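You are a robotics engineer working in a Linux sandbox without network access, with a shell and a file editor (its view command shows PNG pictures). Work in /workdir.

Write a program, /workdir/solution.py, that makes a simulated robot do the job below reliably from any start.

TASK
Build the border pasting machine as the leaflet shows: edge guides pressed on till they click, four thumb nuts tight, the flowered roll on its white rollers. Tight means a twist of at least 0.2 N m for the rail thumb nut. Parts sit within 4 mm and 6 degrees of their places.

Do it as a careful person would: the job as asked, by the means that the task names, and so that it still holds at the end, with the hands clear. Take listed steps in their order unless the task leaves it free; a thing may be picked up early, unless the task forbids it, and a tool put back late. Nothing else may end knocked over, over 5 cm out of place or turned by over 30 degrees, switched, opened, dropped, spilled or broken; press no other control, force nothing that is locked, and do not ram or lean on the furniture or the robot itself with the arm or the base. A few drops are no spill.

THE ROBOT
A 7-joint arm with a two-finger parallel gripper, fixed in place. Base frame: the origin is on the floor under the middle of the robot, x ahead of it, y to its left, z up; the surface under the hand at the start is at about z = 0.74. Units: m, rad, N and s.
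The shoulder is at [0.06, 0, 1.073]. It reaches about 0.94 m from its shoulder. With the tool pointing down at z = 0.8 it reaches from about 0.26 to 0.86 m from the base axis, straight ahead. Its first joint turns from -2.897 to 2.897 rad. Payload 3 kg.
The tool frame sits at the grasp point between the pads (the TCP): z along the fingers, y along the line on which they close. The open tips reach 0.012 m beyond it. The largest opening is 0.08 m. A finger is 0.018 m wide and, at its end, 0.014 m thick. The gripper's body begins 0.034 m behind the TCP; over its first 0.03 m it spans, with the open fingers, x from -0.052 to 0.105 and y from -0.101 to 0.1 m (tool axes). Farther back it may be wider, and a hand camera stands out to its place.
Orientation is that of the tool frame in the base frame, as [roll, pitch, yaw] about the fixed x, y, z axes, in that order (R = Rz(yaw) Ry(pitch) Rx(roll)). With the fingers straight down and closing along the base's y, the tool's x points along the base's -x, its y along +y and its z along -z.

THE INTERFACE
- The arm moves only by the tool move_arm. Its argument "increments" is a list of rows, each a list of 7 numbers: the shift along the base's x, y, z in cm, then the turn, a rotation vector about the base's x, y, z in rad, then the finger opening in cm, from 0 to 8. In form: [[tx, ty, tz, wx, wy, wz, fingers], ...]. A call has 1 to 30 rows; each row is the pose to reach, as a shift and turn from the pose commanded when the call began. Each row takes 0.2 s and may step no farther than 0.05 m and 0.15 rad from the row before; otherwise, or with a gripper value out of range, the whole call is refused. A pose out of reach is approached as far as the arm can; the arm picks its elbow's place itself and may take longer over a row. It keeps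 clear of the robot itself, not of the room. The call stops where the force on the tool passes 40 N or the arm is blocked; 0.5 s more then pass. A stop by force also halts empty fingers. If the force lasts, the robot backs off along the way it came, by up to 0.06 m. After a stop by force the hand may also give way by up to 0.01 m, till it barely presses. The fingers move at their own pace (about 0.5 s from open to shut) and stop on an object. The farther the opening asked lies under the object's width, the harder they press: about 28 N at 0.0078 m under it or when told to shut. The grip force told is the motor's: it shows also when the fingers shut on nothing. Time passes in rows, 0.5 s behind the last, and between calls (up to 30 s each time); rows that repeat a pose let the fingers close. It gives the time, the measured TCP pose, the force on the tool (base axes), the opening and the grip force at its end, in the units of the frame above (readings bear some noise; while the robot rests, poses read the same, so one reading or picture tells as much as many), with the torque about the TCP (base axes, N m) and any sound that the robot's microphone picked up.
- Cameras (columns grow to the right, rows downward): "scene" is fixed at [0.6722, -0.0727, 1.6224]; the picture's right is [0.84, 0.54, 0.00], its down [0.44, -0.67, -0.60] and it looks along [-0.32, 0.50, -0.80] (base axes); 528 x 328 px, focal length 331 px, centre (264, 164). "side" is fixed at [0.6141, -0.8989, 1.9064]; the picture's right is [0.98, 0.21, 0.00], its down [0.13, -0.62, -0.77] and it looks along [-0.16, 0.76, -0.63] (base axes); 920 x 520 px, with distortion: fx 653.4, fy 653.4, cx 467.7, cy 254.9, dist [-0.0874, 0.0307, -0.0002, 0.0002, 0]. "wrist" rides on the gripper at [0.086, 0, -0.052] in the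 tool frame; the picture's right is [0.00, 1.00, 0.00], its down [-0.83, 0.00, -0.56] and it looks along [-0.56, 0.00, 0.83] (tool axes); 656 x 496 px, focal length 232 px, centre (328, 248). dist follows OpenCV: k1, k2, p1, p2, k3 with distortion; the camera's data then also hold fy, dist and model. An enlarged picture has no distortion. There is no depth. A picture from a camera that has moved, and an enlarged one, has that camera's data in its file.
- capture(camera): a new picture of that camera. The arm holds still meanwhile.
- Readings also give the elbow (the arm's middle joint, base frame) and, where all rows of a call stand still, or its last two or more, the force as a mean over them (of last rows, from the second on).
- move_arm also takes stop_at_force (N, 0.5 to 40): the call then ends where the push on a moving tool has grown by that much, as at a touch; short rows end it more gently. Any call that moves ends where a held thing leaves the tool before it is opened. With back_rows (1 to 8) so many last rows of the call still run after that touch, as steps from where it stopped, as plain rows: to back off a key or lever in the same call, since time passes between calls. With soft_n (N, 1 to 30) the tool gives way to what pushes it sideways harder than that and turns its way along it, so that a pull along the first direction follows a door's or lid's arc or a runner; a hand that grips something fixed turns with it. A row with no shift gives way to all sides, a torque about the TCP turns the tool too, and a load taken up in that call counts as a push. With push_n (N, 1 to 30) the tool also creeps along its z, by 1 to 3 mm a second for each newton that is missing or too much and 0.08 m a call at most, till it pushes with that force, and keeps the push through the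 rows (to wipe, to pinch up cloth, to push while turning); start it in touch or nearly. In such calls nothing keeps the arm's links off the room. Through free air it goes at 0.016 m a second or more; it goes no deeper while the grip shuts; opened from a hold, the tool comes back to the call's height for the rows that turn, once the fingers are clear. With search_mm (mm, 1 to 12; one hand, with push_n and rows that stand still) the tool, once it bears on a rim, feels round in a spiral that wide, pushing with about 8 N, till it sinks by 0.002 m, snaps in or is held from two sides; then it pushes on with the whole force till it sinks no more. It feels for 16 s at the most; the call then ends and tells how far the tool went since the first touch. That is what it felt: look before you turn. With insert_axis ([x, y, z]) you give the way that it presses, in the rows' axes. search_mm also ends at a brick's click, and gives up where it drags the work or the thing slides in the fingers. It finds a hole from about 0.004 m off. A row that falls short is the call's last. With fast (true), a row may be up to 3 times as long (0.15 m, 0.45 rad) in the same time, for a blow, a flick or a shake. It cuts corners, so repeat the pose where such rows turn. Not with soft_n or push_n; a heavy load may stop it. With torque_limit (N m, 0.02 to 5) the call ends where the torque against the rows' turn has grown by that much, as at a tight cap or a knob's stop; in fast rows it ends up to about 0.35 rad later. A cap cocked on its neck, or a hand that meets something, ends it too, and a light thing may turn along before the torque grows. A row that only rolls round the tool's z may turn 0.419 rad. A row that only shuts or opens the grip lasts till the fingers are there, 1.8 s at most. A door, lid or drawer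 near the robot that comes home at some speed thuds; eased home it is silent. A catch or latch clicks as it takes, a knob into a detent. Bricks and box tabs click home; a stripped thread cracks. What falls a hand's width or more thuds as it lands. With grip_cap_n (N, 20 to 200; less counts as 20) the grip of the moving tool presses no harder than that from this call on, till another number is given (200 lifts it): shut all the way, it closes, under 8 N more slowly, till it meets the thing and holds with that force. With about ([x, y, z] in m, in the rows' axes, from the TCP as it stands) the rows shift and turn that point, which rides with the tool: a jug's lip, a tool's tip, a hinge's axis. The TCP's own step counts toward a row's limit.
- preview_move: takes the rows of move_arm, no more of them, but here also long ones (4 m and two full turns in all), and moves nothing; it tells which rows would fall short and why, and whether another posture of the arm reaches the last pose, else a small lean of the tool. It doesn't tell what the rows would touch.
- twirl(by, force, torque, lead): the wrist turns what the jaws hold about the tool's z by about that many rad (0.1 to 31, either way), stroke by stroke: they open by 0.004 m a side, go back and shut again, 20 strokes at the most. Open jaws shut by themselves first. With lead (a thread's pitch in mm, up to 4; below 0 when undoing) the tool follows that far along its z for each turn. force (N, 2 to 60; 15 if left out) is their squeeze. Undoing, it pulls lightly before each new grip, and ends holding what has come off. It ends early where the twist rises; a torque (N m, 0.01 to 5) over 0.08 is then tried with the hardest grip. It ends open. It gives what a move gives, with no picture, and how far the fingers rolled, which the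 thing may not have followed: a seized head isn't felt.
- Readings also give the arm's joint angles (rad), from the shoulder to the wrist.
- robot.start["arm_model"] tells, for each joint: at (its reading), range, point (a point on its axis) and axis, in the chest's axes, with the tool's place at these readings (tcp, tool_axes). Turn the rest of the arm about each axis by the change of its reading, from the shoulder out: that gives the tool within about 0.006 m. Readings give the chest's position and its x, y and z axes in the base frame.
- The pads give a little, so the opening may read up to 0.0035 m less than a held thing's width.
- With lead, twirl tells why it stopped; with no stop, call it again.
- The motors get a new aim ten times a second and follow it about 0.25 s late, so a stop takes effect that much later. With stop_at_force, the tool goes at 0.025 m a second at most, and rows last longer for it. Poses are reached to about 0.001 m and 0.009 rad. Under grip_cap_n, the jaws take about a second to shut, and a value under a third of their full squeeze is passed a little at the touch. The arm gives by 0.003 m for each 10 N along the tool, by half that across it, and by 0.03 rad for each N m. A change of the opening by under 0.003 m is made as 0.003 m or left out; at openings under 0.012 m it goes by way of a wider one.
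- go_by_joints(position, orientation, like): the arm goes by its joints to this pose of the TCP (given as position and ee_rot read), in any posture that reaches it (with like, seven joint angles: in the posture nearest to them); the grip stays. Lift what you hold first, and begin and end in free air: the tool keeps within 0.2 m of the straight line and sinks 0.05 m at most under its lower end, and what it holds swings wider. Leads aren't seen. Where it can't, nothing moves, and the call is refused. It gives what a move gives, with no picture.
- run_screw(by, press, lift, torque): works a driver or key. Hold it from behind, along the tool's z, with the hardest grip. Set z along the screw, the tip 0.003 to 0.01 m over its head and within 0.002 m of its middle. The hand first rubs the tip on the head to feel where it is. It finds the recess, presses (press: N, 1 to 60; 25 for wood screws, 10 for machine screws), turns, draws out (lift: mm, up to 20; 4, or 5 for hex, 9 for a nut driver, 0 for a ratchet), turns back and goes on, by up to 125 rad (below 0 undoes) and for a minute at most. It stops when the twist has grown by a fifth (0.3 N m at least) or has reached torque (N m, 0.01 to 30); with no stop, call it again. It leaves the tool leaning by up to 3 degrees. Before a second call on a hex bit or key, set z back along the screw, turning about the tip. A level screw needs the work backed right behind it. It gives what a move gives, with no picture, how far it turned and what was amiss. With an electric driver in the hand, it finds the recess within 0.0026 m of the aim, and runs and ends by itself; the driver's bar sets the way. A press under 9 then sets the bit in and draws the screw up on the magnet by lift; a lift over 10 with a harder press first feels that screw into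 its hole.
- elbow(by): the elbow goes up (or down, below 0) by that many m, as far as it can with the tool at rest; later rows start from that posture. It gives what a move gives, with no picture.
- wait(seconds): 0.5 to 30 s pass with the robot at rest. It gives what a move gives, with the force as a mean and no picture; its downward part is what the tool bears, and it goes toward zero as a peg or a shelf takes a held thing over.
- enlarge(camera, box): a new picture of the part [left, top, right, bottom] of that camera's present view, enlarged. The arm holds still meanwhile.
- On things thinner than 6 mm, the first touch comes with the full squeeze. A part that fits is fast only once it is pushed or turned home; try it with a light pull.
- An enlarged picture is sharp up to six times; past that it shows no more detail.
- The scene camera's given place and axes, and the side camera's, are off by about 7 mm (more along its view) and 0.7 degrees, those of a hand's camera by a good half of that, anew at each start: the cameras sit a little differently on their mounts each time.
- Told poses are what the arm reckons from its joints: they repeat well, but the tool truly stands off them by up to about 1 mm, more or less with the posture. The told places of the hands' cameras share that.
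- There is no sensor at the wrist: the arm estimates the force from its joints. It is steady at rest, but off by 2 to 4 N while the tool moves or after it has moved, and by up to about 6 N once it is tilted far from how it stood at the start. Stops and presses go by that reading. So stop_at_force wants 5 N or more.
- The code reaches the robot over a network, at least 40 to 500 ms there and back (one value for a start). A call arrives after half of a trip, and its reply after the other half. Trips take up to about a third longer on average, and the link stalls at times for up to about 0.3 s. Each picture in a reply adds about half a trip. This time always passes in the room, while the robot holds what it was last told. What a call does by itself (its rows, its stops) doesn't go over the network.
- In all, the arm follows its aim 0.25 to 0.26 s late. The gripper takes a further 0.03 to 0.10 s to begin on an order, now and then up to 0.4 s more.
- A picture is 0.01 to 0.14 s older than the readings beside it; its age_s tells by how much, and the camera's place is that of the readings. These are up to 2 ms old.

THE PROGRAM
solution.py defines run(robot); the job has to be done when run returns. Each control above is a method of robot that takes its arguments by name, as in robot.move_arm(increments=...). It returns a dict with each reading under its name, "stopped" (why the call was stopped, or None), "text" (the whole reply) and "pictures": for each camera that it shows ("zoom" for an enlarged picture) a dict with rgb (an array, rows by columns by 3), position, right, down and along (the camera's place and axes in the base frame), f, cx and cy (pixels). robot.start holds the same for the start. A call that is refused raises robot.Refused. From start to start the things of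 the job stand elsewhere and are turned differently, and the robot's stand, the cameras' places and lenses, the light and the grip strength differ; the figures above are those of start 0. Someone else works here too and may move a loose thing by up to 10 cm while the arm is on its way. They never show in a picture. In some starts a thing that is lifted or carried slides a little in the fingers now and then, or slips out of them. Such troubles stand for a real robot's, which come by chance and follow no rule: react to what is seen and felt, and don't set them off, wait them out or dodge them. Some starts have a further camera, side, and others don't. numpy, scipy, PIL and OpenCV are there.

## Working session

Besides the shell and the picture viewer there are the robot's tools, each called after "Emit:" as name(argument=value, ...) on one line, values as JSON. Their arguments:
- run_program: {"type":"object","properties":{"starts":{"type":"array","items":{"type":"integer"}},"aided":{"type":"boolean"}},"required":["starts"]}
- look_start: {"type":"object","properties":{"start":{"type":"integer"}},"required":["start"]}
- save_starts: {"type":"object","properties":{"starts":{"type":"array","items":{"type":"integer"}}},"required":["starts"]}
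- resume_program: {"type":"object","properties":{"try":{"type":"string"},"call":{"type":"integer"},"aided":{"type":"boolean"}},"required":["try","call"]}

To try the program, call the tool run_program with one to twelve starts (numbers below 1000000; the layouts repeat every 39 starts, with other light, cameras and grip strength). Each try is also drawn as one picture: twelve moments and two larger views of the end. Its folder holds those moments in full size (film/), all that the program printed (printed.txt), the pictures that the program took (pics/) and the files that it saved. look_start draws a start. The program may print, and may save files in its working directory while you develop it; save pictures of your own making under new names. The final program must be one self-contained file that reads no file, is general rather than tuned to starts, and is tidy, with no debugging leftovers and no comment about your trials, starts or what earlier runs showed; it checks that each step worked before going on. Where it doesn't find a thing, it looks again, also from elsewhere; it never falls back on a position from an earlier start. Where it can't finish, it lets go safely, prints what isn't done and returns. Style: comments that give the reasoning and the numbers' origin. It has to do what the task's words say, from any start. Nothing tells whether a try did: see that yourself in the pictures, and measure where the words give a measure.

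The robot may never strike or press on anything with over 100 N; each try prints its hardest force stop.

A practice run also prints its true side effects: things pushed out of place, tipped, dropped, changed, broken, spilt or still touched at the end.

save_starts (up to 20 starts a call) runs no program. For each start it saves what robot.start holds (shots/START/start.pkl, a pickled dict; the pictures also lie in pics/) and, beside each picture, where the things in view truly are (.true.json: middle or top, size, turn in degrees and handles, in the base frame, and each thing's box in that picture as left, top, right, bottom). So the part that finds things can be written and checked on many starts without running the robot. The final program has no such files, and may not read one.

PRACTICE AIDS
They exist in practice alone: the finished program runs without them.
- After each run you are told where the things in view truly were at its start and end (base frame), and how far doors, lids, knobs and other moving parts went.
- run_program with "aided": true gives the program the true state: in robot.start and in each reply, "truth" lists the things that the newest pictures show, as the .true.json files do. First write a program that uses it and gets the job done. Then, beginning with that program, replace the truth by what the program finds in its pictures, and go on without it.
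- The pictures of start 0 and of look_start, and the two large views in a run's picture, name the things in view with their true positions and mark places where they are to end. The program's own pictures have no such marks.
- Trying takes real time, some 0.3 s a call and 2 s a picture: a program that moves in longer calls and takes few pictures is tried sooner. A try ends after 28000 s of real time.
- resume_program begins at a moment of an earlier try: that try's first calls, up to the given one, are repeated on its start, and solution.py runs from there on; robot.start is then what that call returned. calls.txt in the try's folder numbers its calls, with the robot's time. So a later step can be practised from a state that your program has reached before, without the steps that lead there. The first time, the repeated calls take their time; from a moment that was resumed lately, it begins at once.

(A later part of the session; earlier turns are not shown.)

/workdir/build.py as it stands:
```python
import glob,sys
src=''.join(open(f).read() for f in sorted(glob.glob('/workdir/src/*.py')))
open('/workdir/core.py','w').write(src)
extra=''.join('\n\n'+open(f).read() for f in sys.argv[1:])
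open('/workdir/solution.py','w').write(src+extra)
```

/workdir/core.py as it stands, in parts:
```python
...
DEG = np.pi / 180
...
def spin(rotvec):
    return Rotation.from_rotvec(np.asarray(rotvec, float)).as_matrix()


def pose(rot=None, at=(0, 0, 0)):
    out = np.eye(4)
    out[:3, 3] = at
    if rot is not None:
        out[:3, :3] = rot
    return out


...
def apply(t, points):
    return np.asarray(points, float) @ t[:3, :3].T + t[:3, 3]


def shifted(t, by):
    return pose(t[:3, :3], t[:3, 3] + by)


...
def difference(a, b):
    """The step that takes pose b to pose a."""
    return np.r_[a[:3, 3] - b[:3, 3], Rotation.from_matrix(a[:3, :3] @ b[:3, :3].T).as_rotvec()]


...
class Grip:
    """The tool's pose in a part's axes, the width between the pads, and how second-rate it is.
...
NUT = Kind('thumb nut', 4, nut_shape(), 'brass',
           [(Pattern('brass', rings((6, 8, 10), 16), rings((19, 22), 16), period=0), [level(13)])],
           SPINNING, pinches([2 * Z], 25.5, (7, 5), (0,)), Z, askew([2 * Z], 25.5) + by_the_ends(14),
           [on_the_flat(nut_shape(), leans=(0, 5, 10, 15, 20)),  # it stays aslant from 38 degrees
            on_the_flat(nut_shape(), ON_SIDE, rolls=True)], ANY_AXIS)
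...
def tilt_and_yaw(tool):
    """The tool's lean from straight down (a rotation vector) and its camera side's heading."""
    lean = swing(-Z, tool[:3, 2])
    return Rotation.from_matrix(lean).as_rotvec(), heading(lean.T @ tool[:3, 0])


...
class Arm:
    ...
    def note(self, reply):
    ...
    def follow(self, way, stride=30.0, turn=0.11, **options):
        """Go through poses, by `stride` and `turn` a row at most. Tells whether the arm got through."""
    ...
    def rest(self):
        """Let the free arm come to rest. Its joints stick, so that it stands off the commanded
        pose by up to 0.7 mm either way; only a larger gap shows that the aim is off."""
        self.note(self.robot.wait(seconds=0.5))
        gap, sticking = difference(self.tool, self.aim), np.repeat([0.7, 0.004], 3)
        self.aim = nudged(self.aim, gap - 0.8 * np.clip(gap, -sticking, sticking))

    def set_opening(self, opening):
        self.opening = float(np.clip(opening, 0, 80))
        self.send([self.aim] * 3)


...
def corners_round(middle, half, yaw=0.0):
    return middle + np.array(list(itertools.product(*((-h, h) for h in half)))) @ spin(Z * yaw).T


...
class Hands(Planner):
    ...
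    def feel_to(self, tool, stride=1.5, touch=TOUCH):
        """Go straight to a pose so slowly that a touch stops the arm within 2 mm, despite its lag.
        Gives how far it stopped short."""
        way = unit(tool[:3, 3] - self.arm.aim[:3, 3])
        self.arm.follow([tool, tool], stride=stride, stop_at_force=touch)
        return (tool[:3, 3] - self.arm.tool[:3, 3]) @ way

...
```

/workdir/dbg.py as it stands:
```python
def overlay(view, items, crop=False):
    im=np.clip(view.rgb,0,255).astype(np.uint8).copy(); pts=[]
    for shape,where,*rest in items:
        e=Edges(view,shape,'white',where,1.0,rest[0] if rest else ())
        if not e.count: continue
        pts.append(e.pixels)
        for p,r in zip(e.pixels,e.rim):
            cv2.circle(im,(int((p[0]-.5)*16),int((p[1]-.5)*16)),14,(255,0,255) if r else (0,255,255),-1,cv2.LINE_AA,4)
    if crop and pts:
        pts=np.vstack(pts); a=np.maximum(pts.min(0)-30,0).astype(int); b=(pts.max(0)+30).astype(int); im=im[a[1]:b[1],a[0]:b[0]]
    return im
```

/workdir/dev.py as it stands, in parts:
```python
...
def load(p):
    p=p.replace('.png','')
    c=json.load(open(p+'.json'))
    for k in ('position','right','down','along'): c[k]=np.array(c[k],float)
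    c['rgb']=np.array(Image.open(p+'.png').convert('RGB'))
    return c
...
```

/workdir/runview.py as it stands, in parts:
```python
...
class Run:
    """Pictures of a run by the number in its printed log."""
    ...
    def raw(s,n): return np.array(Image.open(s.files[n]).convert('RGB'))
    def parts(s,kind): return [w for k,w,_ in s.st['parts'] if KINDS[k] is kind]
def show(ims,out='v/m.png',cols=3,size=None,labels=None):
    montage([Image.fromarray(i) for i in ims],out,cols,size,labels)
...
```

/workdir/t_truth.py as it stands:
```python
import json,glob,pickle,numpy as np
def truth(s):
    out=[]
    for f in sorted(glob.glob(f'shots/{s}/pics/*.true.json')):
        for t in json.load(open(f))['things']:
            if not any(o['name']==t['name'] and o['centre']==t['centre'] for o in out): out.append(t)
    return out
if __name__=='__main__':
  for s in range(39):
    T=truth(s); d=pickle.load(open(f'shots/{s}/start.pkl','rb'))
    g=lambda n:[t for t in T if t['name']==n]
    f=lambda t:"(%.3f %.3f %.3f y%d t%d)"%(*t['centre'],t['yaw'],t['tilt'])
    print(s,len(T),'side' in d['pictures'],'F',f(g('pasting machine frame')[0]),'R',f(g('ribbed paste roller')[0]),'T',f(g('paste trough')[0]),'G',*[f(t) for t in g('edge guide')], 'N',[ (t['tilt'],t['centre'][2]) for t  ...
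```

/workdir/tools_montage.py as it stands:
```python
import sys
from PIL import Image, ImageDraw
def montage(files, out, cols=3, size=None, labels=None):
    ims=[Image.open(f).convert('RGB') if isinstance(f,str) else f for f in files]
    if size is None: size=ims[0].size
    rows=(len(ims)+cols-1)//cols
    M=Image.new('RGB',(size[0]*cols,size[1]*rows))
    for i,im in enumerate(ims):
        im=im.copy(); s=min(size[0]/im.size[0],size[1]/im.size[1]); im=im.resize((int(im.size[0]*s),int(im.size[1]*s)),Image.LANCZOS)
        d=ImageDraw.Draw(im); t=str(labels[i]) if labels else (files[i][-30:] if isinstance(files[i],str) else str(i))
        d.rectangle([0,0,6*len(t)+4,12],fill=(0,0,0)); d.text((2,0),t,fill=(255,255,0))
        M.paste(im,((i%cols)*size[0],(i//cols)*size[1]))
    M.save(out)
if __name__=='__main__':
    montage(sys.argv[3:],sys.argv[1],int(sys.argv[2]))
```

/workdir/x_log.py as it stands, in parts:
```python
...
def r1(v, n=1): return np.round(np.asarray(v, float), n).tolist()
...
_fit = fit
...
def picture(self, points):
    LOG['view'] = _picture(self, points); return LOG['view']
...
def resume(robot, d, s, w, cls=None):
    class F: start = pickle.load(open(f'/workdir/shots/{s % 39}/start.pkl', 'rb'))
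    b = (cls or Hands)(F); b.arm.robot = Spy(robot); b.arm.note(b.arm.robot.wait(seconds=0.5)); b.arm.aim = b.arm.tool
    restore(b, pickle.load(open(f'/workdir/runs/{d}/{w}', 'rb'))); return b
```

View /workdir/v/m.png

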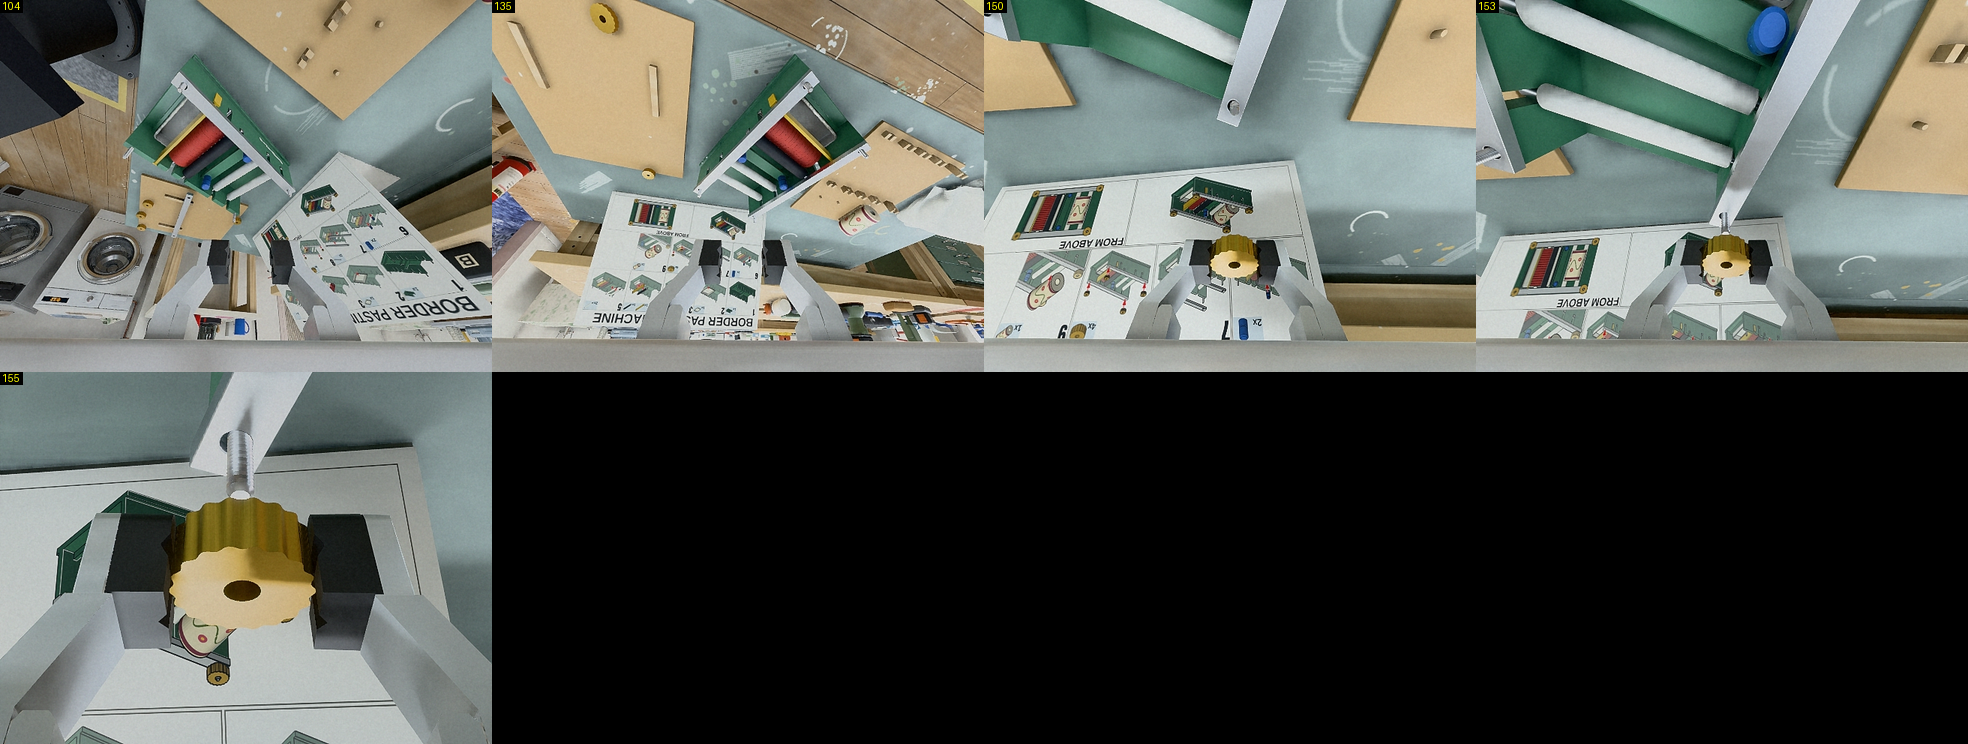

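```bash
cd /workdir && cat > x_nut.py <<'E'
def run(robot):
    b = resume(robot, '018_start0', 0, 'w_over.pkl'); arm = b.arm
    goal, tool, i, aim = pickle.load(open('/workdir/runs/018_start0/over.pkl', 'rb'))
    part = b.parts[i]; part.held = Grip(tool, 25.5, 0); b.load = part; arm.aim = aim
    def st(tag): print(tag, r1(difference(arm.tool, goal @ tool)[:3]), 'F', r1(arm.force), 'w', round(arm.width, 1), 'q7', round(arm.joints[6], 2), '|', arm.stopped)
    st('over')
    b.feel_to(shifted(goal @ tool, 8 * Z), 1.0, 6); st('touch')
    arm.rest(); st('rest')
    box = lambda: corners_round(apply(goal, 8 * Z), (25, 25, 20))
    b.camera.picture(box())
    arm.note(arm.robot.twirl(by=6.3, lead=1.0, torque=0.3)); st('twirl'); print(arm.text)
    arm.aim = arm.tool; arm.opening = arm.width
    b.camera.picture(box())
    arm.note(arm.robot.twirl(by=6.3, lead=1.0, torque=0.3)); st('twirl')
    arm.aim = arm.tool; arm.opening = arm.width
    b.camera.picture(box())
    arm.note(arm.robot.twirl(by=31, lead=1.0, torque=0.3)); st('twirl')
    arm.aim = arm.tool; arm.opening = arm.width
    b.camera.picture(box())
E
python build.py x_log.py x_nut.py
```

```text
(no output)
```

Emit:
resume_program(try="018_start0", call=538)

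```text
start 0: the program ran to its end; ended at 1103 s after 14 calls; force stops 0; side effects: none; picture: runs/019_start0/film.png
truly, at the start (base frame, m): pasting machine frame middle [0.293, 0.471, 0.789], turned -155.0 degrees; ribbed paste roller middle [0.001, 0.736, 0.776], turned -48.0 degrees; press roller middle [0.039, 0.692, 0.764], turned -48.0 degrees; idler roller middle [0.071, 0.657, 0.762], turned -48.0 degrees; idler roller middle [0.102, 0.622, 0.762], turned -48.0 degrees; wiper bar middle [0.134, 0.586, 0.764], turned -48.0 degrees; flowered border roll middle [0.134, 0.804, 0.773], turned -48.0 degrees; paste trough middle [0.628, 0.282, 0.76], turned 103.0 degrees; keeper rail middle [0.462, 0.23, 0.76], turned -42.0 degrees; keeper rail middle [0.491, 0.262, 0.76], turned -42.0 degrees; edge guide middle [0.25, 0.658, 0.755], turned 175.0 degrees; edge guide middle [0.143, 0.546, 0.751], turned 0.0 degrees; rail thumb nut middle [0.551, 0.42, 0.755], turned 40.0 degrees; rail thumb nut middle [0.407, 0.213, 0.755], turned -42.0 degrees; rail thumb nut middle [0.449, 0.156, 0.755], turned 101.0 degrees; rail thumb nut middle [0.509, 0.107, 0.755], turned 117.0 degrees
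truly, at the end (base frame, m): pasting machine frame middle [0.293, 0.471, 0.789], turned -155.0 degrees; ribbed paste roller middle [0.247, 0.451, 0.783], turned -155.0 degrees; press roller middle [0.272, 0.461, 0.803], turned -155.0 degrees; idler roller middle [0.334, 0.49, 0.79], turned -155.0 degrees; idler roller middle [0.372, 0.508, 0.79], turned 25.0 degrees; wiper bar middle [0.224, 0.439, 0.798], turned 25.0 degrees; flowered border roll middle [0.135, 0.803, 0.773], turned -48.0 degrees; paste trough middle [0.245, 0.45, 0.763], turned -155.0 degrees; keeper rail middle [0.264, 0.534, 0.819], turned 25.0 degrees; keeper rail middle [0.323, 0.407, 0.819], turned -155.0 degrees; edge guide middle [0.285, 0.526, 0.802], turned 128.0 degrees; rail thumb nut middle [0.368, 0.583, 0.831], turned 34.0 degrees; rail thumb nut middle [0.407, 0.213, 0.755], turned -42.0 degrees; rail thumb nut middle [0.449, 0.156, 0.755], turned 101.0 degrees; rail thumb nut middle [0.509, 0.107, 0.755], turned 117.0 degrees; pasting machine leaflet middle [0.593, 0.638, 0.873], turned -39.0 degrees
over [0.1, -0.1, 22.3] F [0.1, -3.1, 2.5] w 25.2 q7 0.27 | None
   #2 move_arm rows=16 {'stop_at_force': 6} t=982 z=843.6 F=[-0.8, -3.2, 3.8] w=25.2 q3=-0.08 stopped in row 16: the force on the tool changed by as much as was asked; the commanded po 
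touch [0.2, -0.2, 7.2] F [-0.8, -3.2, 3.8] w 25.2 q7 0.27 | stopped in row 16: the force on the tool changed by as much as was asked; the commanded pose now lies on the row's line, as far along as the tool got
rest [0.2, -0.2, 7.2] F [-0.5, -3.1, 3.9] w 25.2 q7 0.27 | None
   #6 twirl rows=0 {'by': 6.3, 'lead': 1.0, 'torque': 0.3} t=1012 z=842.4 F=[1.2, -1.0, 2.8] w=39.4 q3=0.07  ['mean force: [1.17, -0.93, 2.76]', 'fingers rolled: 6.301', 'strokes: 4']
twirl [0.2, -0.1, 6.0] F [1.2, -1.0, 2.8] w 39.4 q7 0.38 | None
time: 1011.5
position: [0.3681, 0.5832, 0.8424]
ee_rot: [-3.133, 0.009, -2.381]
contact_force: [1.2, -1.0, 2.8]
mean force: [1.17, -0.93, 2.76]
moment: [-0.1, 0.32, -0.05]
gripper_width: 0.0394
finger_force: 0.0
joint angles: [1.021, 0.632, 0.072, 1.78, -0.079, 0.726, 0.377]
elbow: [0.1871, 0.219, 1.2798]
chest position: [0.0001, 0.0001, 1.0731]
chest axes: [[1.0, 0.0, 0.0], [0.0, 1.0, 0.0], [0.0, 0.0, 1.0]]
fingers rolled: 6.301
strokes: 4
   #9 twirl rows=0 {'by': 6.3, 'lead': 1.0, 'torque': 0.3} t=1040 z=841.4 F=[0.6, -2.1, 1.2] w=39.4 q3=0.10  ['mean force: [0.58, -2.19, 1.27]', 'fingers rolled: 6.301', 'strokes: 4']
twirl [-0.2, -0.3, 5.0] F [0.6, -2.1, 1.2] w 39.4 q7 0.42 | None
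   #12 twirl rows=0 {'by': 31, 'lead': 1.0, 'torque': 0.3} t=1101 z=839.3 F=[0.3, 0.0, 1.3] w=39.8 q3=-0.41  ['mean force: [-0.03, -0.38, 1.32]', 'fingers rolled: 17.628', 'strokes: 7']
twirl [-0.2, -0.2, 2.9] F [0.3, 0.0, 1.3] w 39.8 q7 2.07 | None
```

```bash
cd /workdir && cp runs/016_start0/w_6.pkl runs/019_start0/w_stock.pkl; python runview.py 019_start0 5 8 11 14
```

```text
(no output)
```

View /workdir/v/m.png

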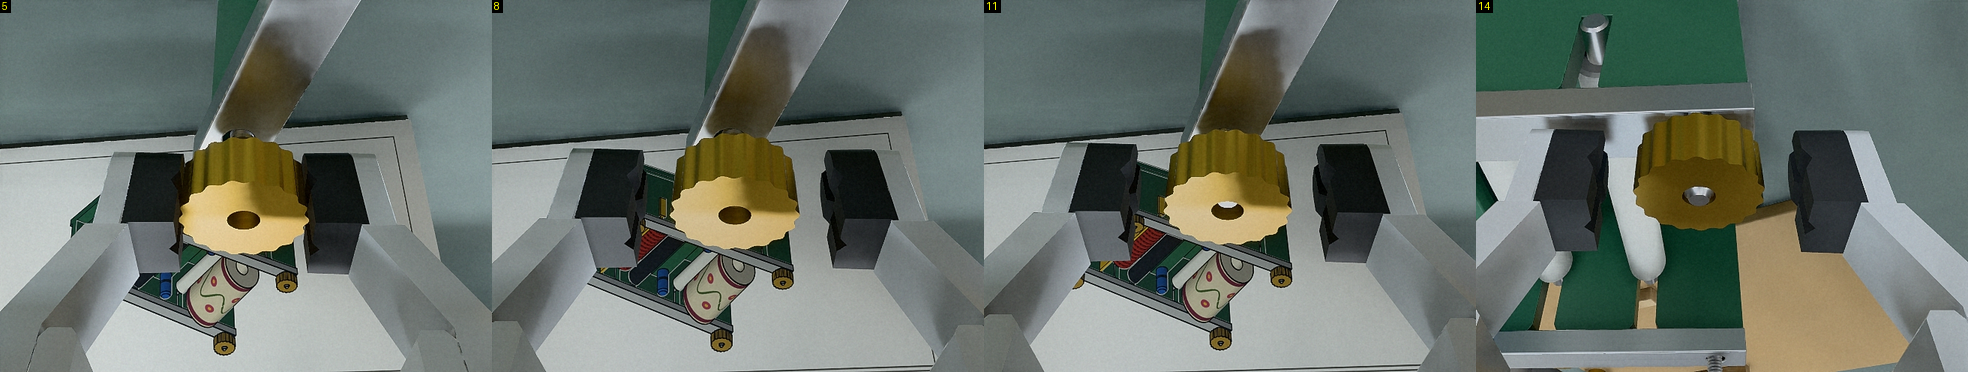

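```bash
cd /workdir && tail -2 runs/019_start0/calls.txt && cat > x_nut.py <<'E'
def run(robot):
    b = resume(robot, '018_start0', 0, 'w_over.pkl'); arm = b.arm
    goal, tool, i, aim = pickle.load(open('/workdir/runs/018_start0/over.pkl', 'rb'))
    part = b.parts[i]; part.held = Grip(tool, 25.5, 0); b.load = part; arm.aim = aim
    def st(tag): print(tag, r1(difference(arm.tool, goal @ tool)[:3]), 'F', r1(arm.force), 'w', round(arm.width, 1), 'q7', round(arm.joints[6], 2), '|', arm.stopped)
    box = lambda: corners_round(apply(goal, 4 * Z), (25, 25, 20))
    def look():
        arm.aim = arm.tool; arm.opening = arm.width
        v = b.camera.picture(box())
        w, q = _fit(NUT.shape, NUT.colour, goal, [v], 5, shift=(.3, .3, 5), turn=0.003); print('   nut', r1(difference(w, goal)[:3], 2), round(q, 2))
    look()
    for k in range(3):
        arm.note(arm.robot.twirl(by=12, lead=1.25, torque=0.3)); st('twirl'); print(arm.text.split('chest axes')[1])
        look()
E
python build.py x_log.py x_nut.py
```

```text
551 1102.5 s wait
552 1102.6 s enlarge
```

Emit:
resume_program(try="019_start0", call=552)

```text
start 0: the program ran to its end; ended at 1277 s after 12 calls; force stops 0; side effects: none; picture: runs/020_start0/film.png
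truly, at the start (base frame, m): pasting machine frame middle [0.293, 0.471, 0.789], turned -155.0 degrees; ribbed paste roller middle [0.001, 0.736, 0.776], turned -48.0 degrees; press roller middle [0.039, 0.692, 0.764], turned -48.0 degrees; idler roller middle [0.071, 0.657, 0.762], turned -48.0 degrees; idler roller middle [0.102, 0.622, 0.762], turned -48.0 degrees; wiper bar middle [0.134, 0.586, 0.764], turned -48.0 degrees; flowered border roll middle [0.134, 0.804, 0.773], turned -48.0 degrees; paste trough middle [0.628, 0.282, 0.76], turned 103.0 degrees; keeper rail middle [0.462, 0.23, 0.76], turned -42.0 degrees; keeper rail middle [0.491, 0.262, 0.76], turned -42.0 degrees; edge guide middle [0.25, 0.658, 0.755], turned 175.0 degrees; edge guide middle [0.143, 0.546, 0.751], turned 0.0 degrees; rail thumb nut middle [0.551, 0.42, 0.755], turned 40.0 degrees; rail thumb nut middle [0.407, 0.213, 0.755], turned -42.0 degrees; rail thumb nut middle [0.449, 0.156, 0.755], turned 101.0 degrees; rail thumb nut middle [0.509, 0.107, 0.755], turned 117.0 degrees
truly, at the end (base frame, m): pasting machine frame middle [0.292, 0.471, 0.789], turned -155.0 degrees; ribbed paste roller middle [0.247, 0.451, 0.783], turned -155.0 degrees; press roller middle [0.271, 0.461, 0.803], turned -155.0 degrees; idler roller middle [0.334, 0.491, 0.79], turned -155.0 degrees; idler roller middle [0.372, 0.508, 0.79], turned 25.0 degrees; wiper bar middle [0.224, 0.439, 0.798], turned 25.0 degrees; flowered border roll middle [0.135, 0.803, 0.773], turned -48.0 degrees; paste trough middle [0.245, 0.45, 0.763], turned -155.0 degrees; keeper rail middle [0.264, 0.534, 0.819], turned 25.0 degrees; keeper rail middle [0.322, 0.407, 0.819], turned -155.0 degrees; edge guide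 middle [0.285, 0.526, 0.802], turned 128.0 degrees; rail thumb nut middle [0.368, 0.583, 0.83], turned -60.0 degrees; rail thumb nut middle [0.407, 0.213, 0.755], turned -42.0 degrees; rail thumb nut middle [0.449, 0.156, 0.755], turned 101.0 degrees; rail thumb nut middle [0.509, 0.107, 0.755], turned 117.0 degrees; pasting machine leaflet middle [0.593, 0.638, 0.873], turned -39.0 degrees
   nut [-0.04, 0.12, 2.42] 0.76
   #4 twirl rows=0 {'by': 12, 'lead': 1.25, 'torque': 0.3} t=1169 z=837.6 F=[1.5, -0.6, 2.7] w=38.9 q3=0.07  ['mean force: [1.37, -0.68, 2.49]', 'fingers rolled: 9.687', 'strokes: 8']
twirl [-0.1, -0.3, 1.2] F [1.5, -0.6, 2.7] w 38.9 q7 0.8 | None
: [[1.0, 0.0, 0.0], [0.0, 1.0, 0.0], [0.0, 0.0, 1.0]]
fingers rolled: 9.687
strokes: 8
   nut [-0.11, -0.06, 1.37] 0.8
   #7 twirl rows=0 {'by': 12, 'lead': 1.25, 'torque': 0.3} t=1230 z=837.7 F=[0.3, -2.6, 0.7] w=39.4 q3=-0.29  ['mean force: [0.68, -2.43, 0.75]', 'fingers rolled: 7.697', 'strokes: 8']
twirl [-0.1, -0.1, 1.3] F [0.3, -2.6, 0.7] w 39.4 q7 2.07 | None
: [[1.0, 0.0, 0.0], [0.0, 1.0, 0.0], [0.0, 0.0, 1.0]]
fingers rolled: 7.697
strokes: 8
   nut [-0.05, 0.08, 1.24] 0.78
   #10 twirl rows=0 {'by': 12, 'lead': 1.25, 'torque': 0.3} t=1276 z=838.6 F=[0.7, -1.7, 2.1] w=39.6 q3=0.25 the twist at the wrist rose to the torque asked for ['mean force: [0.62, -1.71, 2.11]', 'fingers rolled: 4.922', 'strokes: 5', 'stopped: the twist at the wrist rose to the torque asked for']
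twirl [0.1, 0.4, 2.2] F [0.7, -1.7, 2.1] w 39.6 q7 -0.05 | the twist at the wrist rose to the torque asked for
: [[1.0, 0.0, 0.0], [0.0, 1.0, 0.0], [0.0, 0.0, 1.0]]
fingers rolled: 4.922
strokes: 5
stopped: the twist at the wrist rose to the torque asked for
   nut [-0.03, -0.12, 1.14] 0.82
```

```bash
cd /workdir && cat > x_nut.py <<'E'
def run(robot):
    b = resume(robot, '018_start0', 0, 'w_over.pkl'); arm = b.arm
    goal, tool, i, aim = pickle.load(open('/workdir/runs/018_start0/over.pkl', 'rb'))
    part = b.parts[i]; part.held = Grip(tool, 25.5, 0); b.load = part
    def st(tag):
        r = arm.robot.wait(seconds=0.5); arm.note(r)
        print(tag, r1(difference(arm.tool, goal @ tool)[:3]), 'F', r1(arm.force), 'M', r1(r['moment'], 2), 'ff', r['finger_force'], 'w', round(arm.width, 1), 'q7', round(arm.joints[6], 2), 'yaw', round(tilt_and_yaw(arm.tool)[1], 3))
    box = lambda: corners_round(apply(goal, 4 * Z), (25, 25, 20))
    arm.note(arm.robot.twirl(by=6.5, lead=1.0)); st('twirl')
    arm.aim = arm.tool; arm.opening = 36
    def roll(a, **k):
        n = int(abs(a) / 0.1) + 1
        return arm.follow([arm.aim @ pose(spin(Z * a * (j + 1) / n)) for j in range(n)], **k)
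    roll(-1.5 - arm.joints[6]); st('back')
    arm.set_opening(0); st('shut')
    for k in range(16):
        roll(0.2); st('turn %d' % k)
        if k % 3 == 0: b.camera.picture(box())
    arm.set_opening(36); st('open')
E
python build.py x_log.py x_nut.py
```

```text
(no output)
```

Emit:
resume_program(try="019_start0", call=552)

```text
start 0: the program ran to its end; ended at 1193 s after 53 calls; force stops 0; side effects: none; picture: runs/021_start0/film.png
truly, at the start (base frame, m): pasting machine frame middle [0.293, 0.471, 0.789], turned -155.0 degrees; ribbed paste roller middle [0.001, 0.736, 0.776], turned -48.0 degrees; press roller middle [0.039, 0.692, 0.764], turned -48.0 degrees; idler roller middle [0.071, 0.657, 0.762], turned -48.0 degrees; idler roller middle [0.102, 0.622, 0.762], turned -48.0 degrees; wiper bar middle [0.134, 0.586, 0.764], turned -48.0 degrees; flowered border roll middle [0.134, 0.804, 0.773], turned -48.0 degrees; paste trough middle [0.628, 0.282, 0.76], turned 103.0 degrees; keeper rail middle [0.462, 0.23, 0.76], turned -42.0 degrees; keeper rail middle [0.491, 0.262, 0.76], turned -42.0 degrees; edge guide middle [0.25, 0.658, 0.755], turned 175.0 degrees; edge guide middle [0.143, 0.546, 0.751], turned 0.0 degrees; rail thumb nut middle [0.551, 0.42, 0.755], turned 40.0 degrees; rail thumb nut middle [0.407, 0.213, 0.755], turned -42.0 degrees; rail thumb nut middle [0.449, 0.156, 0.755], turned 101.0 degrees; rail thumb nut middle [0.509, 0.107, 0.755], turned 117.0 degrees
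truly, at the end (base frame, m): pasting machine frame middle [0.292, 0.471, 0.789], turned -155.0 degrees; ribbed paste roller middle [0.247, 0.451, 0.783], turned -155.0 degrees; press roller middle [0.272, 0.461, 0.803], turned -155.0 degrees; idler roller middle [0.334, 0.491, 0.79], turned -155.0 degrees; idler roller middle [0.372, 0.508, 0.79], turned 25.0 degrees; wiper bar middle [0.224, 0.439, 0.798], turned 25.0 degrees; flowered border roll middle [0.135, 0.803, 0.773], turned -48.0 degrees; paste trough middle [0.245, 0.45, 0.763], turned -155.0 degrees; keeper rail middle [0.264, 0.534, 0.819], turned 25.0 degrees; keeper rail middle [0.322, 0.407, 0.819], turned -155.0 degrees; edge guide middle [0.285, 0.526, 0.802], turned 128.0 degrees; edge guide middle [0.329, 0.429, 0.802], turned 115.0 degrees; rail thumb nut middle [0.368, 0.583, 0.83], turned -58.0 degrees; rail thumb nut middle [0.407, 0.213, 0.755], turned -42.0 degrees; rail thumb nut middle [0.449, 0.156, 0.755], turned 101.0 degrees; rail thumb nut middle [0.509, 0.107, 0.755], turned 117.0 degrees
   #2 twirl rows=0 {'by': 6.5, 'lead': 1.0} t=1140 z=837.5 F=[1.0, -1.8, 2.1] w=38.9 q3=0.22  ['mean force: [1.06, -1.72, 2.06]', 'fingers rolled: 6.493', 'strokes: 4']
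twirl [-0.3, 0.2, 1.1] F [1.0, -1.8, 2.1] M [0.1, 0.3, -0.16] ff 0.1 w 38.9 q7 -0.51 yaw -1.407
back [-0.8, 0.8, 1.4] F [1.6, -2.4, 3.3] M [0.22, 0.32, -0.09] ff 0.2 w 35.8 q7 -1.39 yaw -0.422
shut [-1.1, 0.5, 1.4] F [-0.1, -5.1, 3.4] M [0.28, 0.29, -0.09] ff 27.9 w 24.7 q7 -1.39 yaw -0.423
turn 0 [-1.0, 0.7, 1.4] F [1.1, -1.6, 2.6] M [0.01, 0.35, -0.15] ff 28.0 w 24.7 q7 -1.22 yaw -0.618
turn 1 [-0.8, 0.8, 1.3] F [1.0, 2.5, 3.3] M [-0.14, 0.3, -0.14] ff 28.4 w 24.7 q7 -1.03 yaw -0.818
turn 2 [-0.6, 0.9, 1.3] F [-1.4, 0.9, 0.8] M [0.06, -0.01, -0.01] ff 27.6 w 24.7 q7 -0.86 yaw -1.016
turn 3 [-0.4, 1.0, 1.2] F [-1.8, 3.1, 2.9] M [-0.15, -0.02, -0.1] ff 27.8 w 24.7 q7 -0.68 yaw -1.215
turn 4 [-0.2, 0.9, 1.0] F [2.0, 3.7, 0.9] M [-0.18, 0.34, -0.01] ff 28.0 w 24.7 q7 -0.49 yaw -1.417
turn 5 [-0.0, 0.9, 1.0] F [2.4, 1.8, 3.8] M [0.1, 0.23, -0.03] ff 28.1 w 24.7 q7 -0.31 yaw -1.618
turn 6 [0.2, 0.7, 1.0] F [1.9, 1.2, 1.7] M [-0.07, 0.04, 0.01] ff 28.1 w 24.7 q7 -0.13 yaw -1.815
turn 7 [0.3, 0.4, 1.1] F [4.1, -0.6, 1.3] M [-0.26, 0.29, -0.03] ff 27.4 w 25.2 q7 0.05 yaw -2.014
turn 8 [0.1, -0.0, 1.1] F [3.1, -2.2, 2.2] M [0.12, 0.33, -0.16] ff 28.8 w 24.7 q7 0.23 yaw -2.222
turn 9 [-0.0, -0.1, 1.1] F [4.9, -4.0, 0.2] M [0.33, 0.37, 0.08] ff 27.0 w 25.0 q7 0.41 yaw -2.416
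turn 10 [-0.3, -0.1, 1.2] F [3.1, -2.8, 1.3] M [-0.08, 0.24, 0.1] ff 28.4 w 25.2 q7 0.59 yaw -2.616
turn 11 [-0.1, 0.1, 1.2] F [2.4, -3.0, 1.8] M [-0.04, 0.01, 0.1] ff 28.2 w 24.7 q7 0.77 yaw -2.819
turn 12 [-0.4, -0.0, 1.2] F [1.1, -4.4, 2.5] M [-0.13, 0.1, 0.04] ff 28.2 w 25.2 q7 0.95 yaw -3.019
turn 13 [-1.2, 0.3, 1.3] F [-0.5, 0.3, 0.0] M [-0.15, 0.1, 0.03] ff 28.0 w 25.0 q7 1.13 yaw 3.067
turn 14 [-0.2, 0.2, 1.3] F [1.2, -4.5, 4.6] M [0.12, 0.36, 0.18] ff 28.2 w 24.7 q7 1.31 yaw 2.868
turn 15 [-0.3, 0.3, 1.2] F [1.8, -0.3, 1.0] M [-0.04, 0.28, 0.05] ff 27.9 w 25.2 q7 1.47 yaw 2.669
open [-0.3, 0.3, 1.2] F [0.6, -1.6, 1.0] M [0.06, 0.22, -0.08] ff 0.0 w 36.2 q7 1.47 yaw 2.667
```

```bash
cd /workdir && python - <<'E'
from t_truth import truth
for t in truth(0):
    if 'nut' in t['name'] or 'guide' in t['name']: print(t)
import pickle
for s in range(0,39,4):
    d=pickle.load(open(f'shots/{s}/start.pkl','rb')); print(s,[k for k in d if k not in ('pictures','arm_model','text')] if s==0 else '', d['finger_force'])
E
cp runs/016_start0/w_6.pkl runs/021_start0/w_stock.pkl; python - <<'E'
import os; os.chdir('/workdir')
from runview import *
R=Run('021_start0'); ns=list(R.files); print(ns); show([R.raw(n)[130:400,150:500] for n in ns],cols=3,size=(700,540),labels=ns)
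E
```

```text
{'name': 'edge guide', 'centre': [0.25, 0.658, 0.755], 'size': [0.015, 0.015, 0.028], 'yaw': 175.0, 'tilt': 91, 'foot_top_z': [0.748, 0.763], 'box': [272, 113, 280, 119]}
{'name': 'edge guide', 'centre': [0.143, 0.546, 0.751], 'size': [0.015, 0.015, 0.028], 'yaw': 0.0, 'tilt': 109, 'foot_top_z': [0.739, 0.763]}
{'name': 'rail thumb nut', 'centre': [0.551, 0.42, 0.755], 'size': [0.026, 0.026, 0.014], 'yaw': 40.0, 'tilt': 0, 'foot_top_z': [0.748, 0.762], 'box': [315, 199, 324, 208]}
{'name': 'rail thumb nut', 'centre': [0.407, 0.213, 0.755], 'size': [0.026, 0.026, 0.014], 'yaw': -42.0, 'tilt': 0, 'foot_top_z': [0.748, 0.762], 'box': [235, 228, 244, 238]}
{'name': 'rail thumb nut', 'centre': [0.449, 0.156, 0.755], 'size': [0.026, 0.026, 0.014], 'yaw': 101.0, 'tilt': 0, 'foot_top_z': [0.748, 0.762], 'box': [235, 252, 245, 262]}
{'name': 'rail thumb nut', 'centre': [0.509, 0.107, 0.755], 'size': [0.026, 0.026, 0.014], 'yaw': 117.0, 'tilt': 0, 'foot_top_z': [0.748, 0.762], 'box': [243, 280, 254, 291]}
0 ['stopped', 'time', 'position', 'ee_rot', 'contact_force', 'moment', 'gripper_width', 'finger_force', 'joint angles', 'elbow', 'chest position', 'chest axes'] 0.1
4  0.0
8  0.2
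12  0.0
16  0.1
20  0.0
24  0.1
28  0.1
32  0.1
36  0.0
[11, 19, 27, 35, 43, 51]
```

View /workdir/v/m.png

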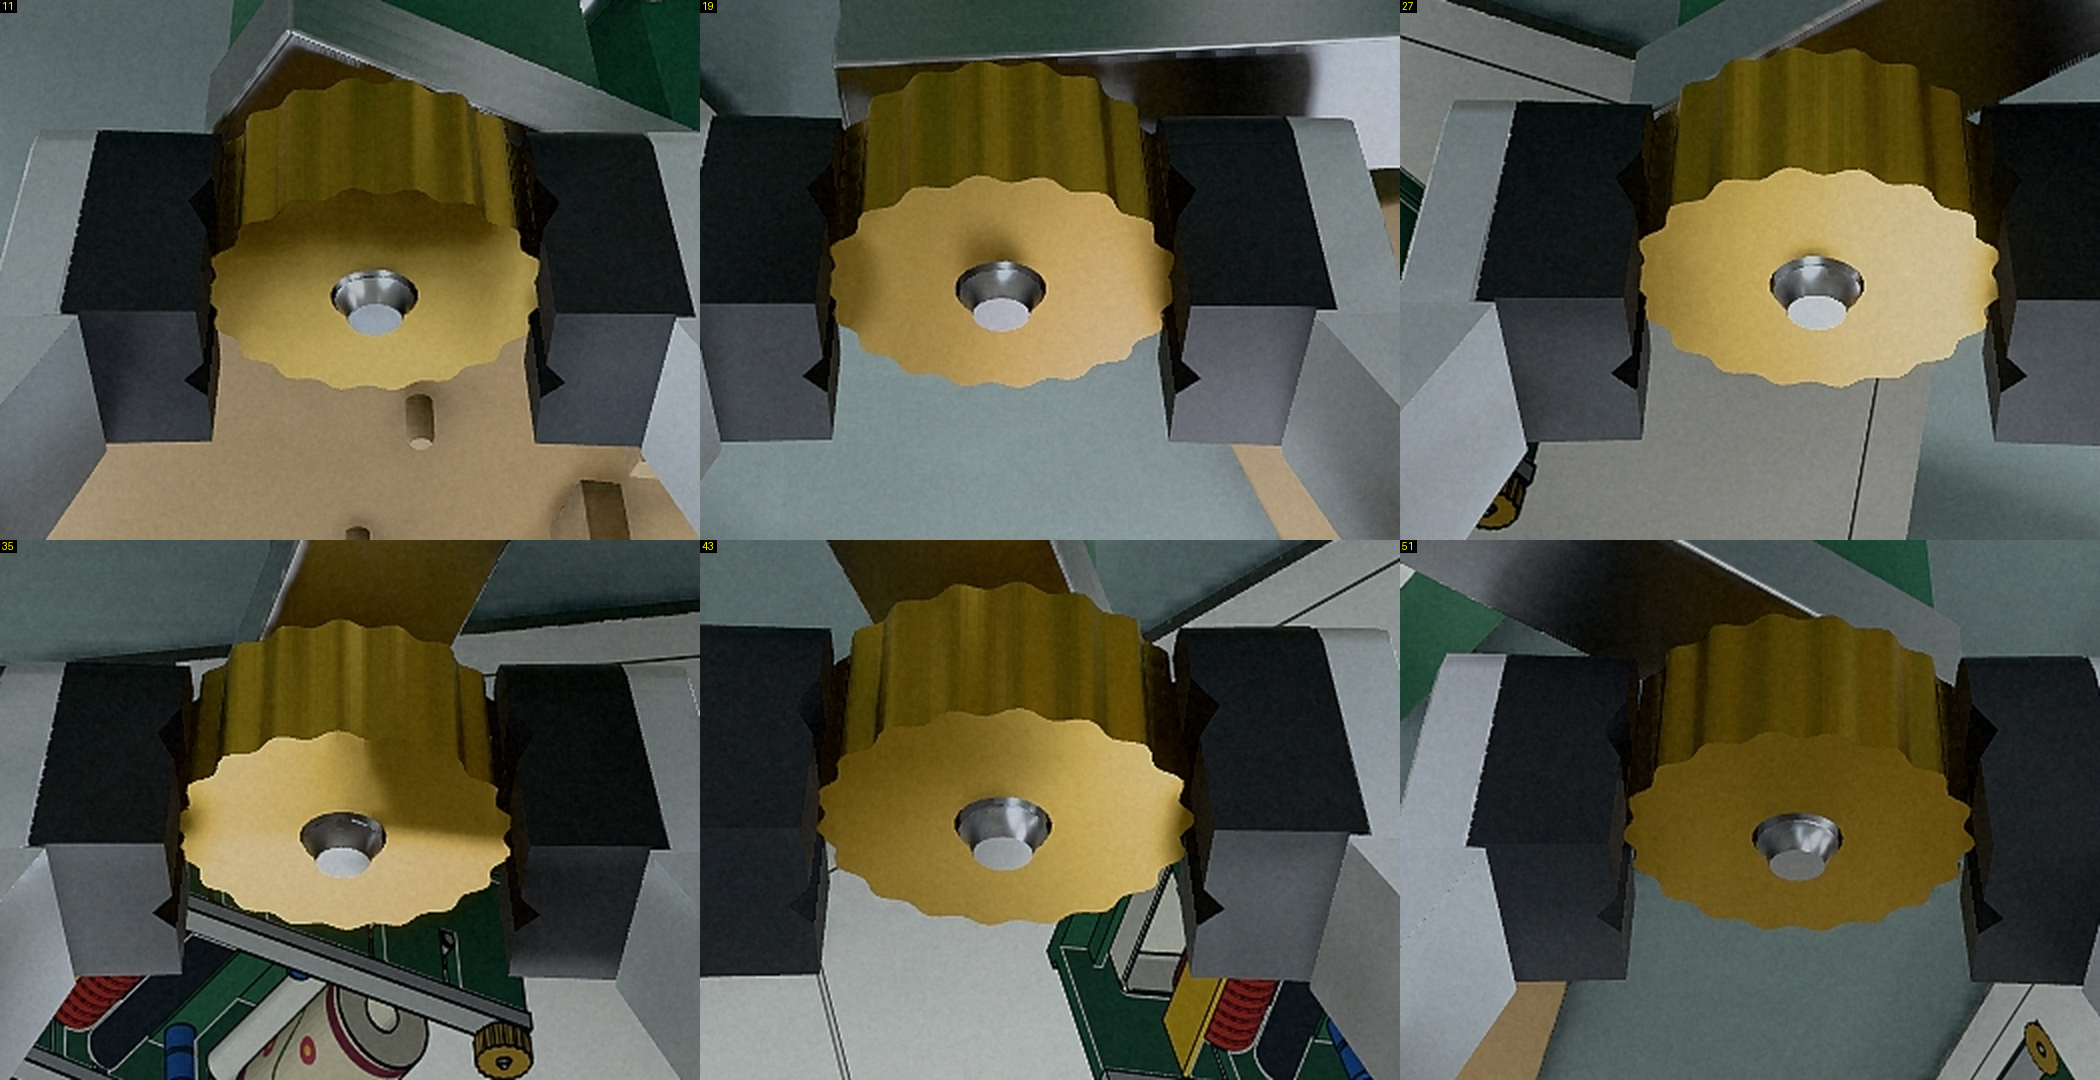

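```bash
cd /workdir && cat > x_nut.py <<'E'
def run(robot):
    b = resume(robot, '018_start0', 0, 'w_over.pkl'); arm = b.arm; arm.opening = 0
    def st(tag):
        r = robot.wait(seconds=0.5); arm.note(r)
        t = [t for t in robot.capture(camera='wrist')['truth'] if 'nut' in t['name'] and t['centre'][2] > 0.8]
        print(tag, 'F', r1(arm.force), 'Mz', r['moment'][2], 'w', round(arm.width, 1), 'tool', round(tilt_and_yaw(arm.tool)[1] / DEG, 1), 'nut', t and t[0]['yaw'])
    def roll(a, **k):
        n = int(abs(a) / 0.1) + 1
        return arm.follow([arm.aim @ pose(spin(Z * a * (j + 1) / n)) for j in range(n)], **k)
    st('start')
    for k in range(26):
        roll(0.04); st('turn %d' % k)
    for k in range(3):
        arm.note(arm.robot.twirl(by=3, torque=0.5, force=60)); st('twirl')
E
python build.py x_log.py x_nut.py
```

```text
(no output)
```

Emit:
resume_program(try="021_start0", call=575, aided=true)

```text
start 0: the program ran to its end; ended at 1290 s after 90 calls; force stops 0; side effects: none; picture: runs/022_start0/film.png
truly, at the start (base frame, m): pasting machine frame middle [0.293, 0.471, 0.789], turned -155.0 degrees; ribbed paste roller middle [0.001, 0.736, 0.776], turned -48.0 degrees; press roller middle [0.039, 0.692, 0.764], turned -48.0 degrees; idler roller middle [0.071, 0.657, 0.762], turned -48.0 degrees; idler roller middle [0.102, 0.622, 0.762], turned -48.0 degrees; wiper bar middle [0.134, 0.586, 0.764], turned -48.0 degrees; flowered border roll middle [0.134, 0.804, 0.773], turned -48.0 degrees; paste trough middle [0.628, 0.282, 0.76], turned 103.0 degrees; keeper rail middle [0.462, 0.23, 0.76], turned -42.0 degrees; keeper rail middle [0.491, 0.262, 0.76], turned -42.0 degrees; edge guide middle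 [0.25, 0.658, 0.755], turned 175.0 degrees; edge guide middle [0.143, 0.546, 0.751], turned 0.0 degrees; rail thumb nut middle [0.551, 0.42, 0.755], turned 40.0 degrees; rail thumb nut middle [0.407, 0.213, 0.755], turned -42.0 degrees; rail thumb nut middle [0.449, 0.156, 0.755], turned 101.0 degrees; rail thumb nut middle [0.509, 0.107, 0.755], turned 117.0 degrees
truly, at the end (base frame, m): pasting machine frame middle [0.292, 0.471, 0.789], turned -155.0 degrees; ribbed paste roller middle [0.247, 0.451, 0.783], turned -155.0 degrees; press roller middle [0.272, 0.461, 0.803], turned -155.0 degrees; idler roller middle [0.334, 0.49, 0.79], turned -155.0 degrees; idler roller middle [0.372, 0.508, 0.79], turned 25.0 degrees; wiper bar middle [0.224, 0.439, 0.798], turned 25.0 degrees; flowered border roll middle [0.135, 0.803, 0.773], turned -48.0 degrees; paste trough middle [0.245, 0.45, 0.763], turned -155.0 degrees; keeper rail middle [0.264, 0.534, 0.819], turned 25.0 degrees; keeper rail middle [0.322, 0.407, 0.819], turned -155.0 degrees; edge guide middle [0.285, 0.526, 0.802], turned 128.0 degrees; edge guide middle [0.329, 0.429, 0.802], turned 115.0 degrees; rail thumb nut middle [0.368, 0.583, 0.83], turned -62.0 degrees; rail thumb nut middle [0.407, 0.213, 0.755], turned -42.0 degrees; rail thumb nut middle [0.449, 0.156, 0.755], turned 101.0 degrees; rail thumb nut middle [0.509, 0.107, 0.755], turned 117.0 degrees
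start F [3.0, 1.8, 3.8] Mz -0.04 w 24.7 tool -92.8 nut -46.0
turn 0 F [2.3, 2.9, 3.6] Mz 0.03 w 24.7 tool -95.0 nut -48.0
turn 1 F [1.3, 1.6, 3.6] Mz 0.16 w 24.7 tool -97.2 nut -50.0
turn 2 F [2.0, 1.0, 3.1] Mz 0.3 w 24.7 tool -99.6 nut -52.0
turn 3 F [2.5, 0.4, 1.7] Mz 0.16 w 24.7 tool -101.6 nut -54.0
turn 4 F [3.0, 2.0, 2.5] Mz 0.14 w 24.7 tool -104.0 nut -55.0
turn 5 F [5.2, 0.8, 2.8] Mz 0.14 w 25.0 tool -106.4 nut -56.0
turn 6 F [3.5, -2.4, 3.7] Mz 0.16 w 25.0 tool -108.5 nut -56.0
turn 7 F [0.6, -1.2, 2.9] Mz -0.01 w 25.2 tool -111.0 nut -56.0
turn 8 F [-0.2, -3.8, 3.7] Mz 0.09 w 25.2 tool -113.1 nut -57.0
turn 9 F [3.9, -1.1, 1.9] Mz -0.05 w 25.2 tool -115.6 nut -57.0
turn 10 F [3.4, -2.0, 2.8] Mz -0.08 w 25.2 tool -117.9 nut -57.0
turn 11 F [3.7, -0.8, 2.1] Mz 0.06 w 25.2 tool -120.2 nut -57.0
turn 12 F [1.9, -3.8, 2.7] Mz 0.02 w 25.2 tool -122.6 nut -57.0
turn 13 F [3.5, -3.0, 2.2] Mz -0.21 w 25.0 tool -124.8 nut -57.0
turn 14 F [3.7, -4.8, 2.4] Mz -0.17 w 24.7 tool -127.3 nut -57.0
turn 15 F [4.0, -4.5, 3.1] Mz -0.12 w 24.7 tool -129.2 nut -57.0
turn 16 F [2.8, -1.4, 2.3] Mz 0.1 w 24.7 tool -131.5 nut -57.0
turn 17 F [0.7, -2.2, 2.9] Mz 0.2 w 24.7 tool -133.8 nut -57.0
turn 18 F [2.3, -2.3, 2.9] Mz 0.24 w 24.7 tool -135.8 nut -58.0
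turn 19 F [4.2, 0.1, 1.7] Mz 0.19 w 24.7 tool -138.4 nut -58.0
turn 20 F [3.0, -4.2, 2.4] Mz 0.12 w 25.0 tool -140.8 nut -58.0
turn 21 F [3.2, 0.5, 3.0] Mz 0.12 w 25.2 tool -143.0 nut -59.0
turn 22 F [2.1, -3.7, 3.3] Mz 0.1 w 25.2 tool -145.1 nut -59.0
turn 23 F [3.3, -4.6, 3.7] Mz 0.0 w 25.2 tool -147.4 nut -59.0
turn 24 F [2.9, -4.8, 2.6] Mz 0.1 w 25.2 tool -149.7 nut -59.0
turn 25 F [3.9, -2.4, 3.6] Mz 0.11 w 25.2 tool -152.2 nut -59.0
   #28 twirl rows=0 {'by': 3, 'torque': 0.5, 'force': 60} t=1236 z=838.1 F=[1.0, 0.2, 2.1] w=39.1 q3=-0.07  ['mean force: [1.06, -0.18, 2.3]', 'fingers rolled: 3.002', 'strokes: 3']
twirl F [1.1, 0.2, 2.0] Mz -0.11 w 39.1 tool 156.1 nut -60.0
   #29 twirl rows=0 {'by': 3, 'torque': 0.5, 'force': 60} t=1262 z=838.4 F=[0.2, -0.8, 2.9] w=39.6 q3=-0.05  ['mean force: [0.39, -0.79, 2.94]', 'fingers rolled: 3.002', 'strokes: 3']
twirl F [0.3, -0.8, 3.0] Mz -0.14 w 39.6 tool 164.3 nut -61.0
   #30 twirl rows=0 {'by': 3, 'torque': 0.5, 'force': 60} t=1289 z=838.9 F=[0.1, -1.9, 2.2] w=39.1 q3=-0.07  ['mean force: [0.07, -1.84, 2.19]', 'fingers rolled: 3.002', 'strokes: 3']
twirl F [0.0, -2.0, 2.2] Mz -0.05 w 39.1 tool 172.9 nut -62.0
```

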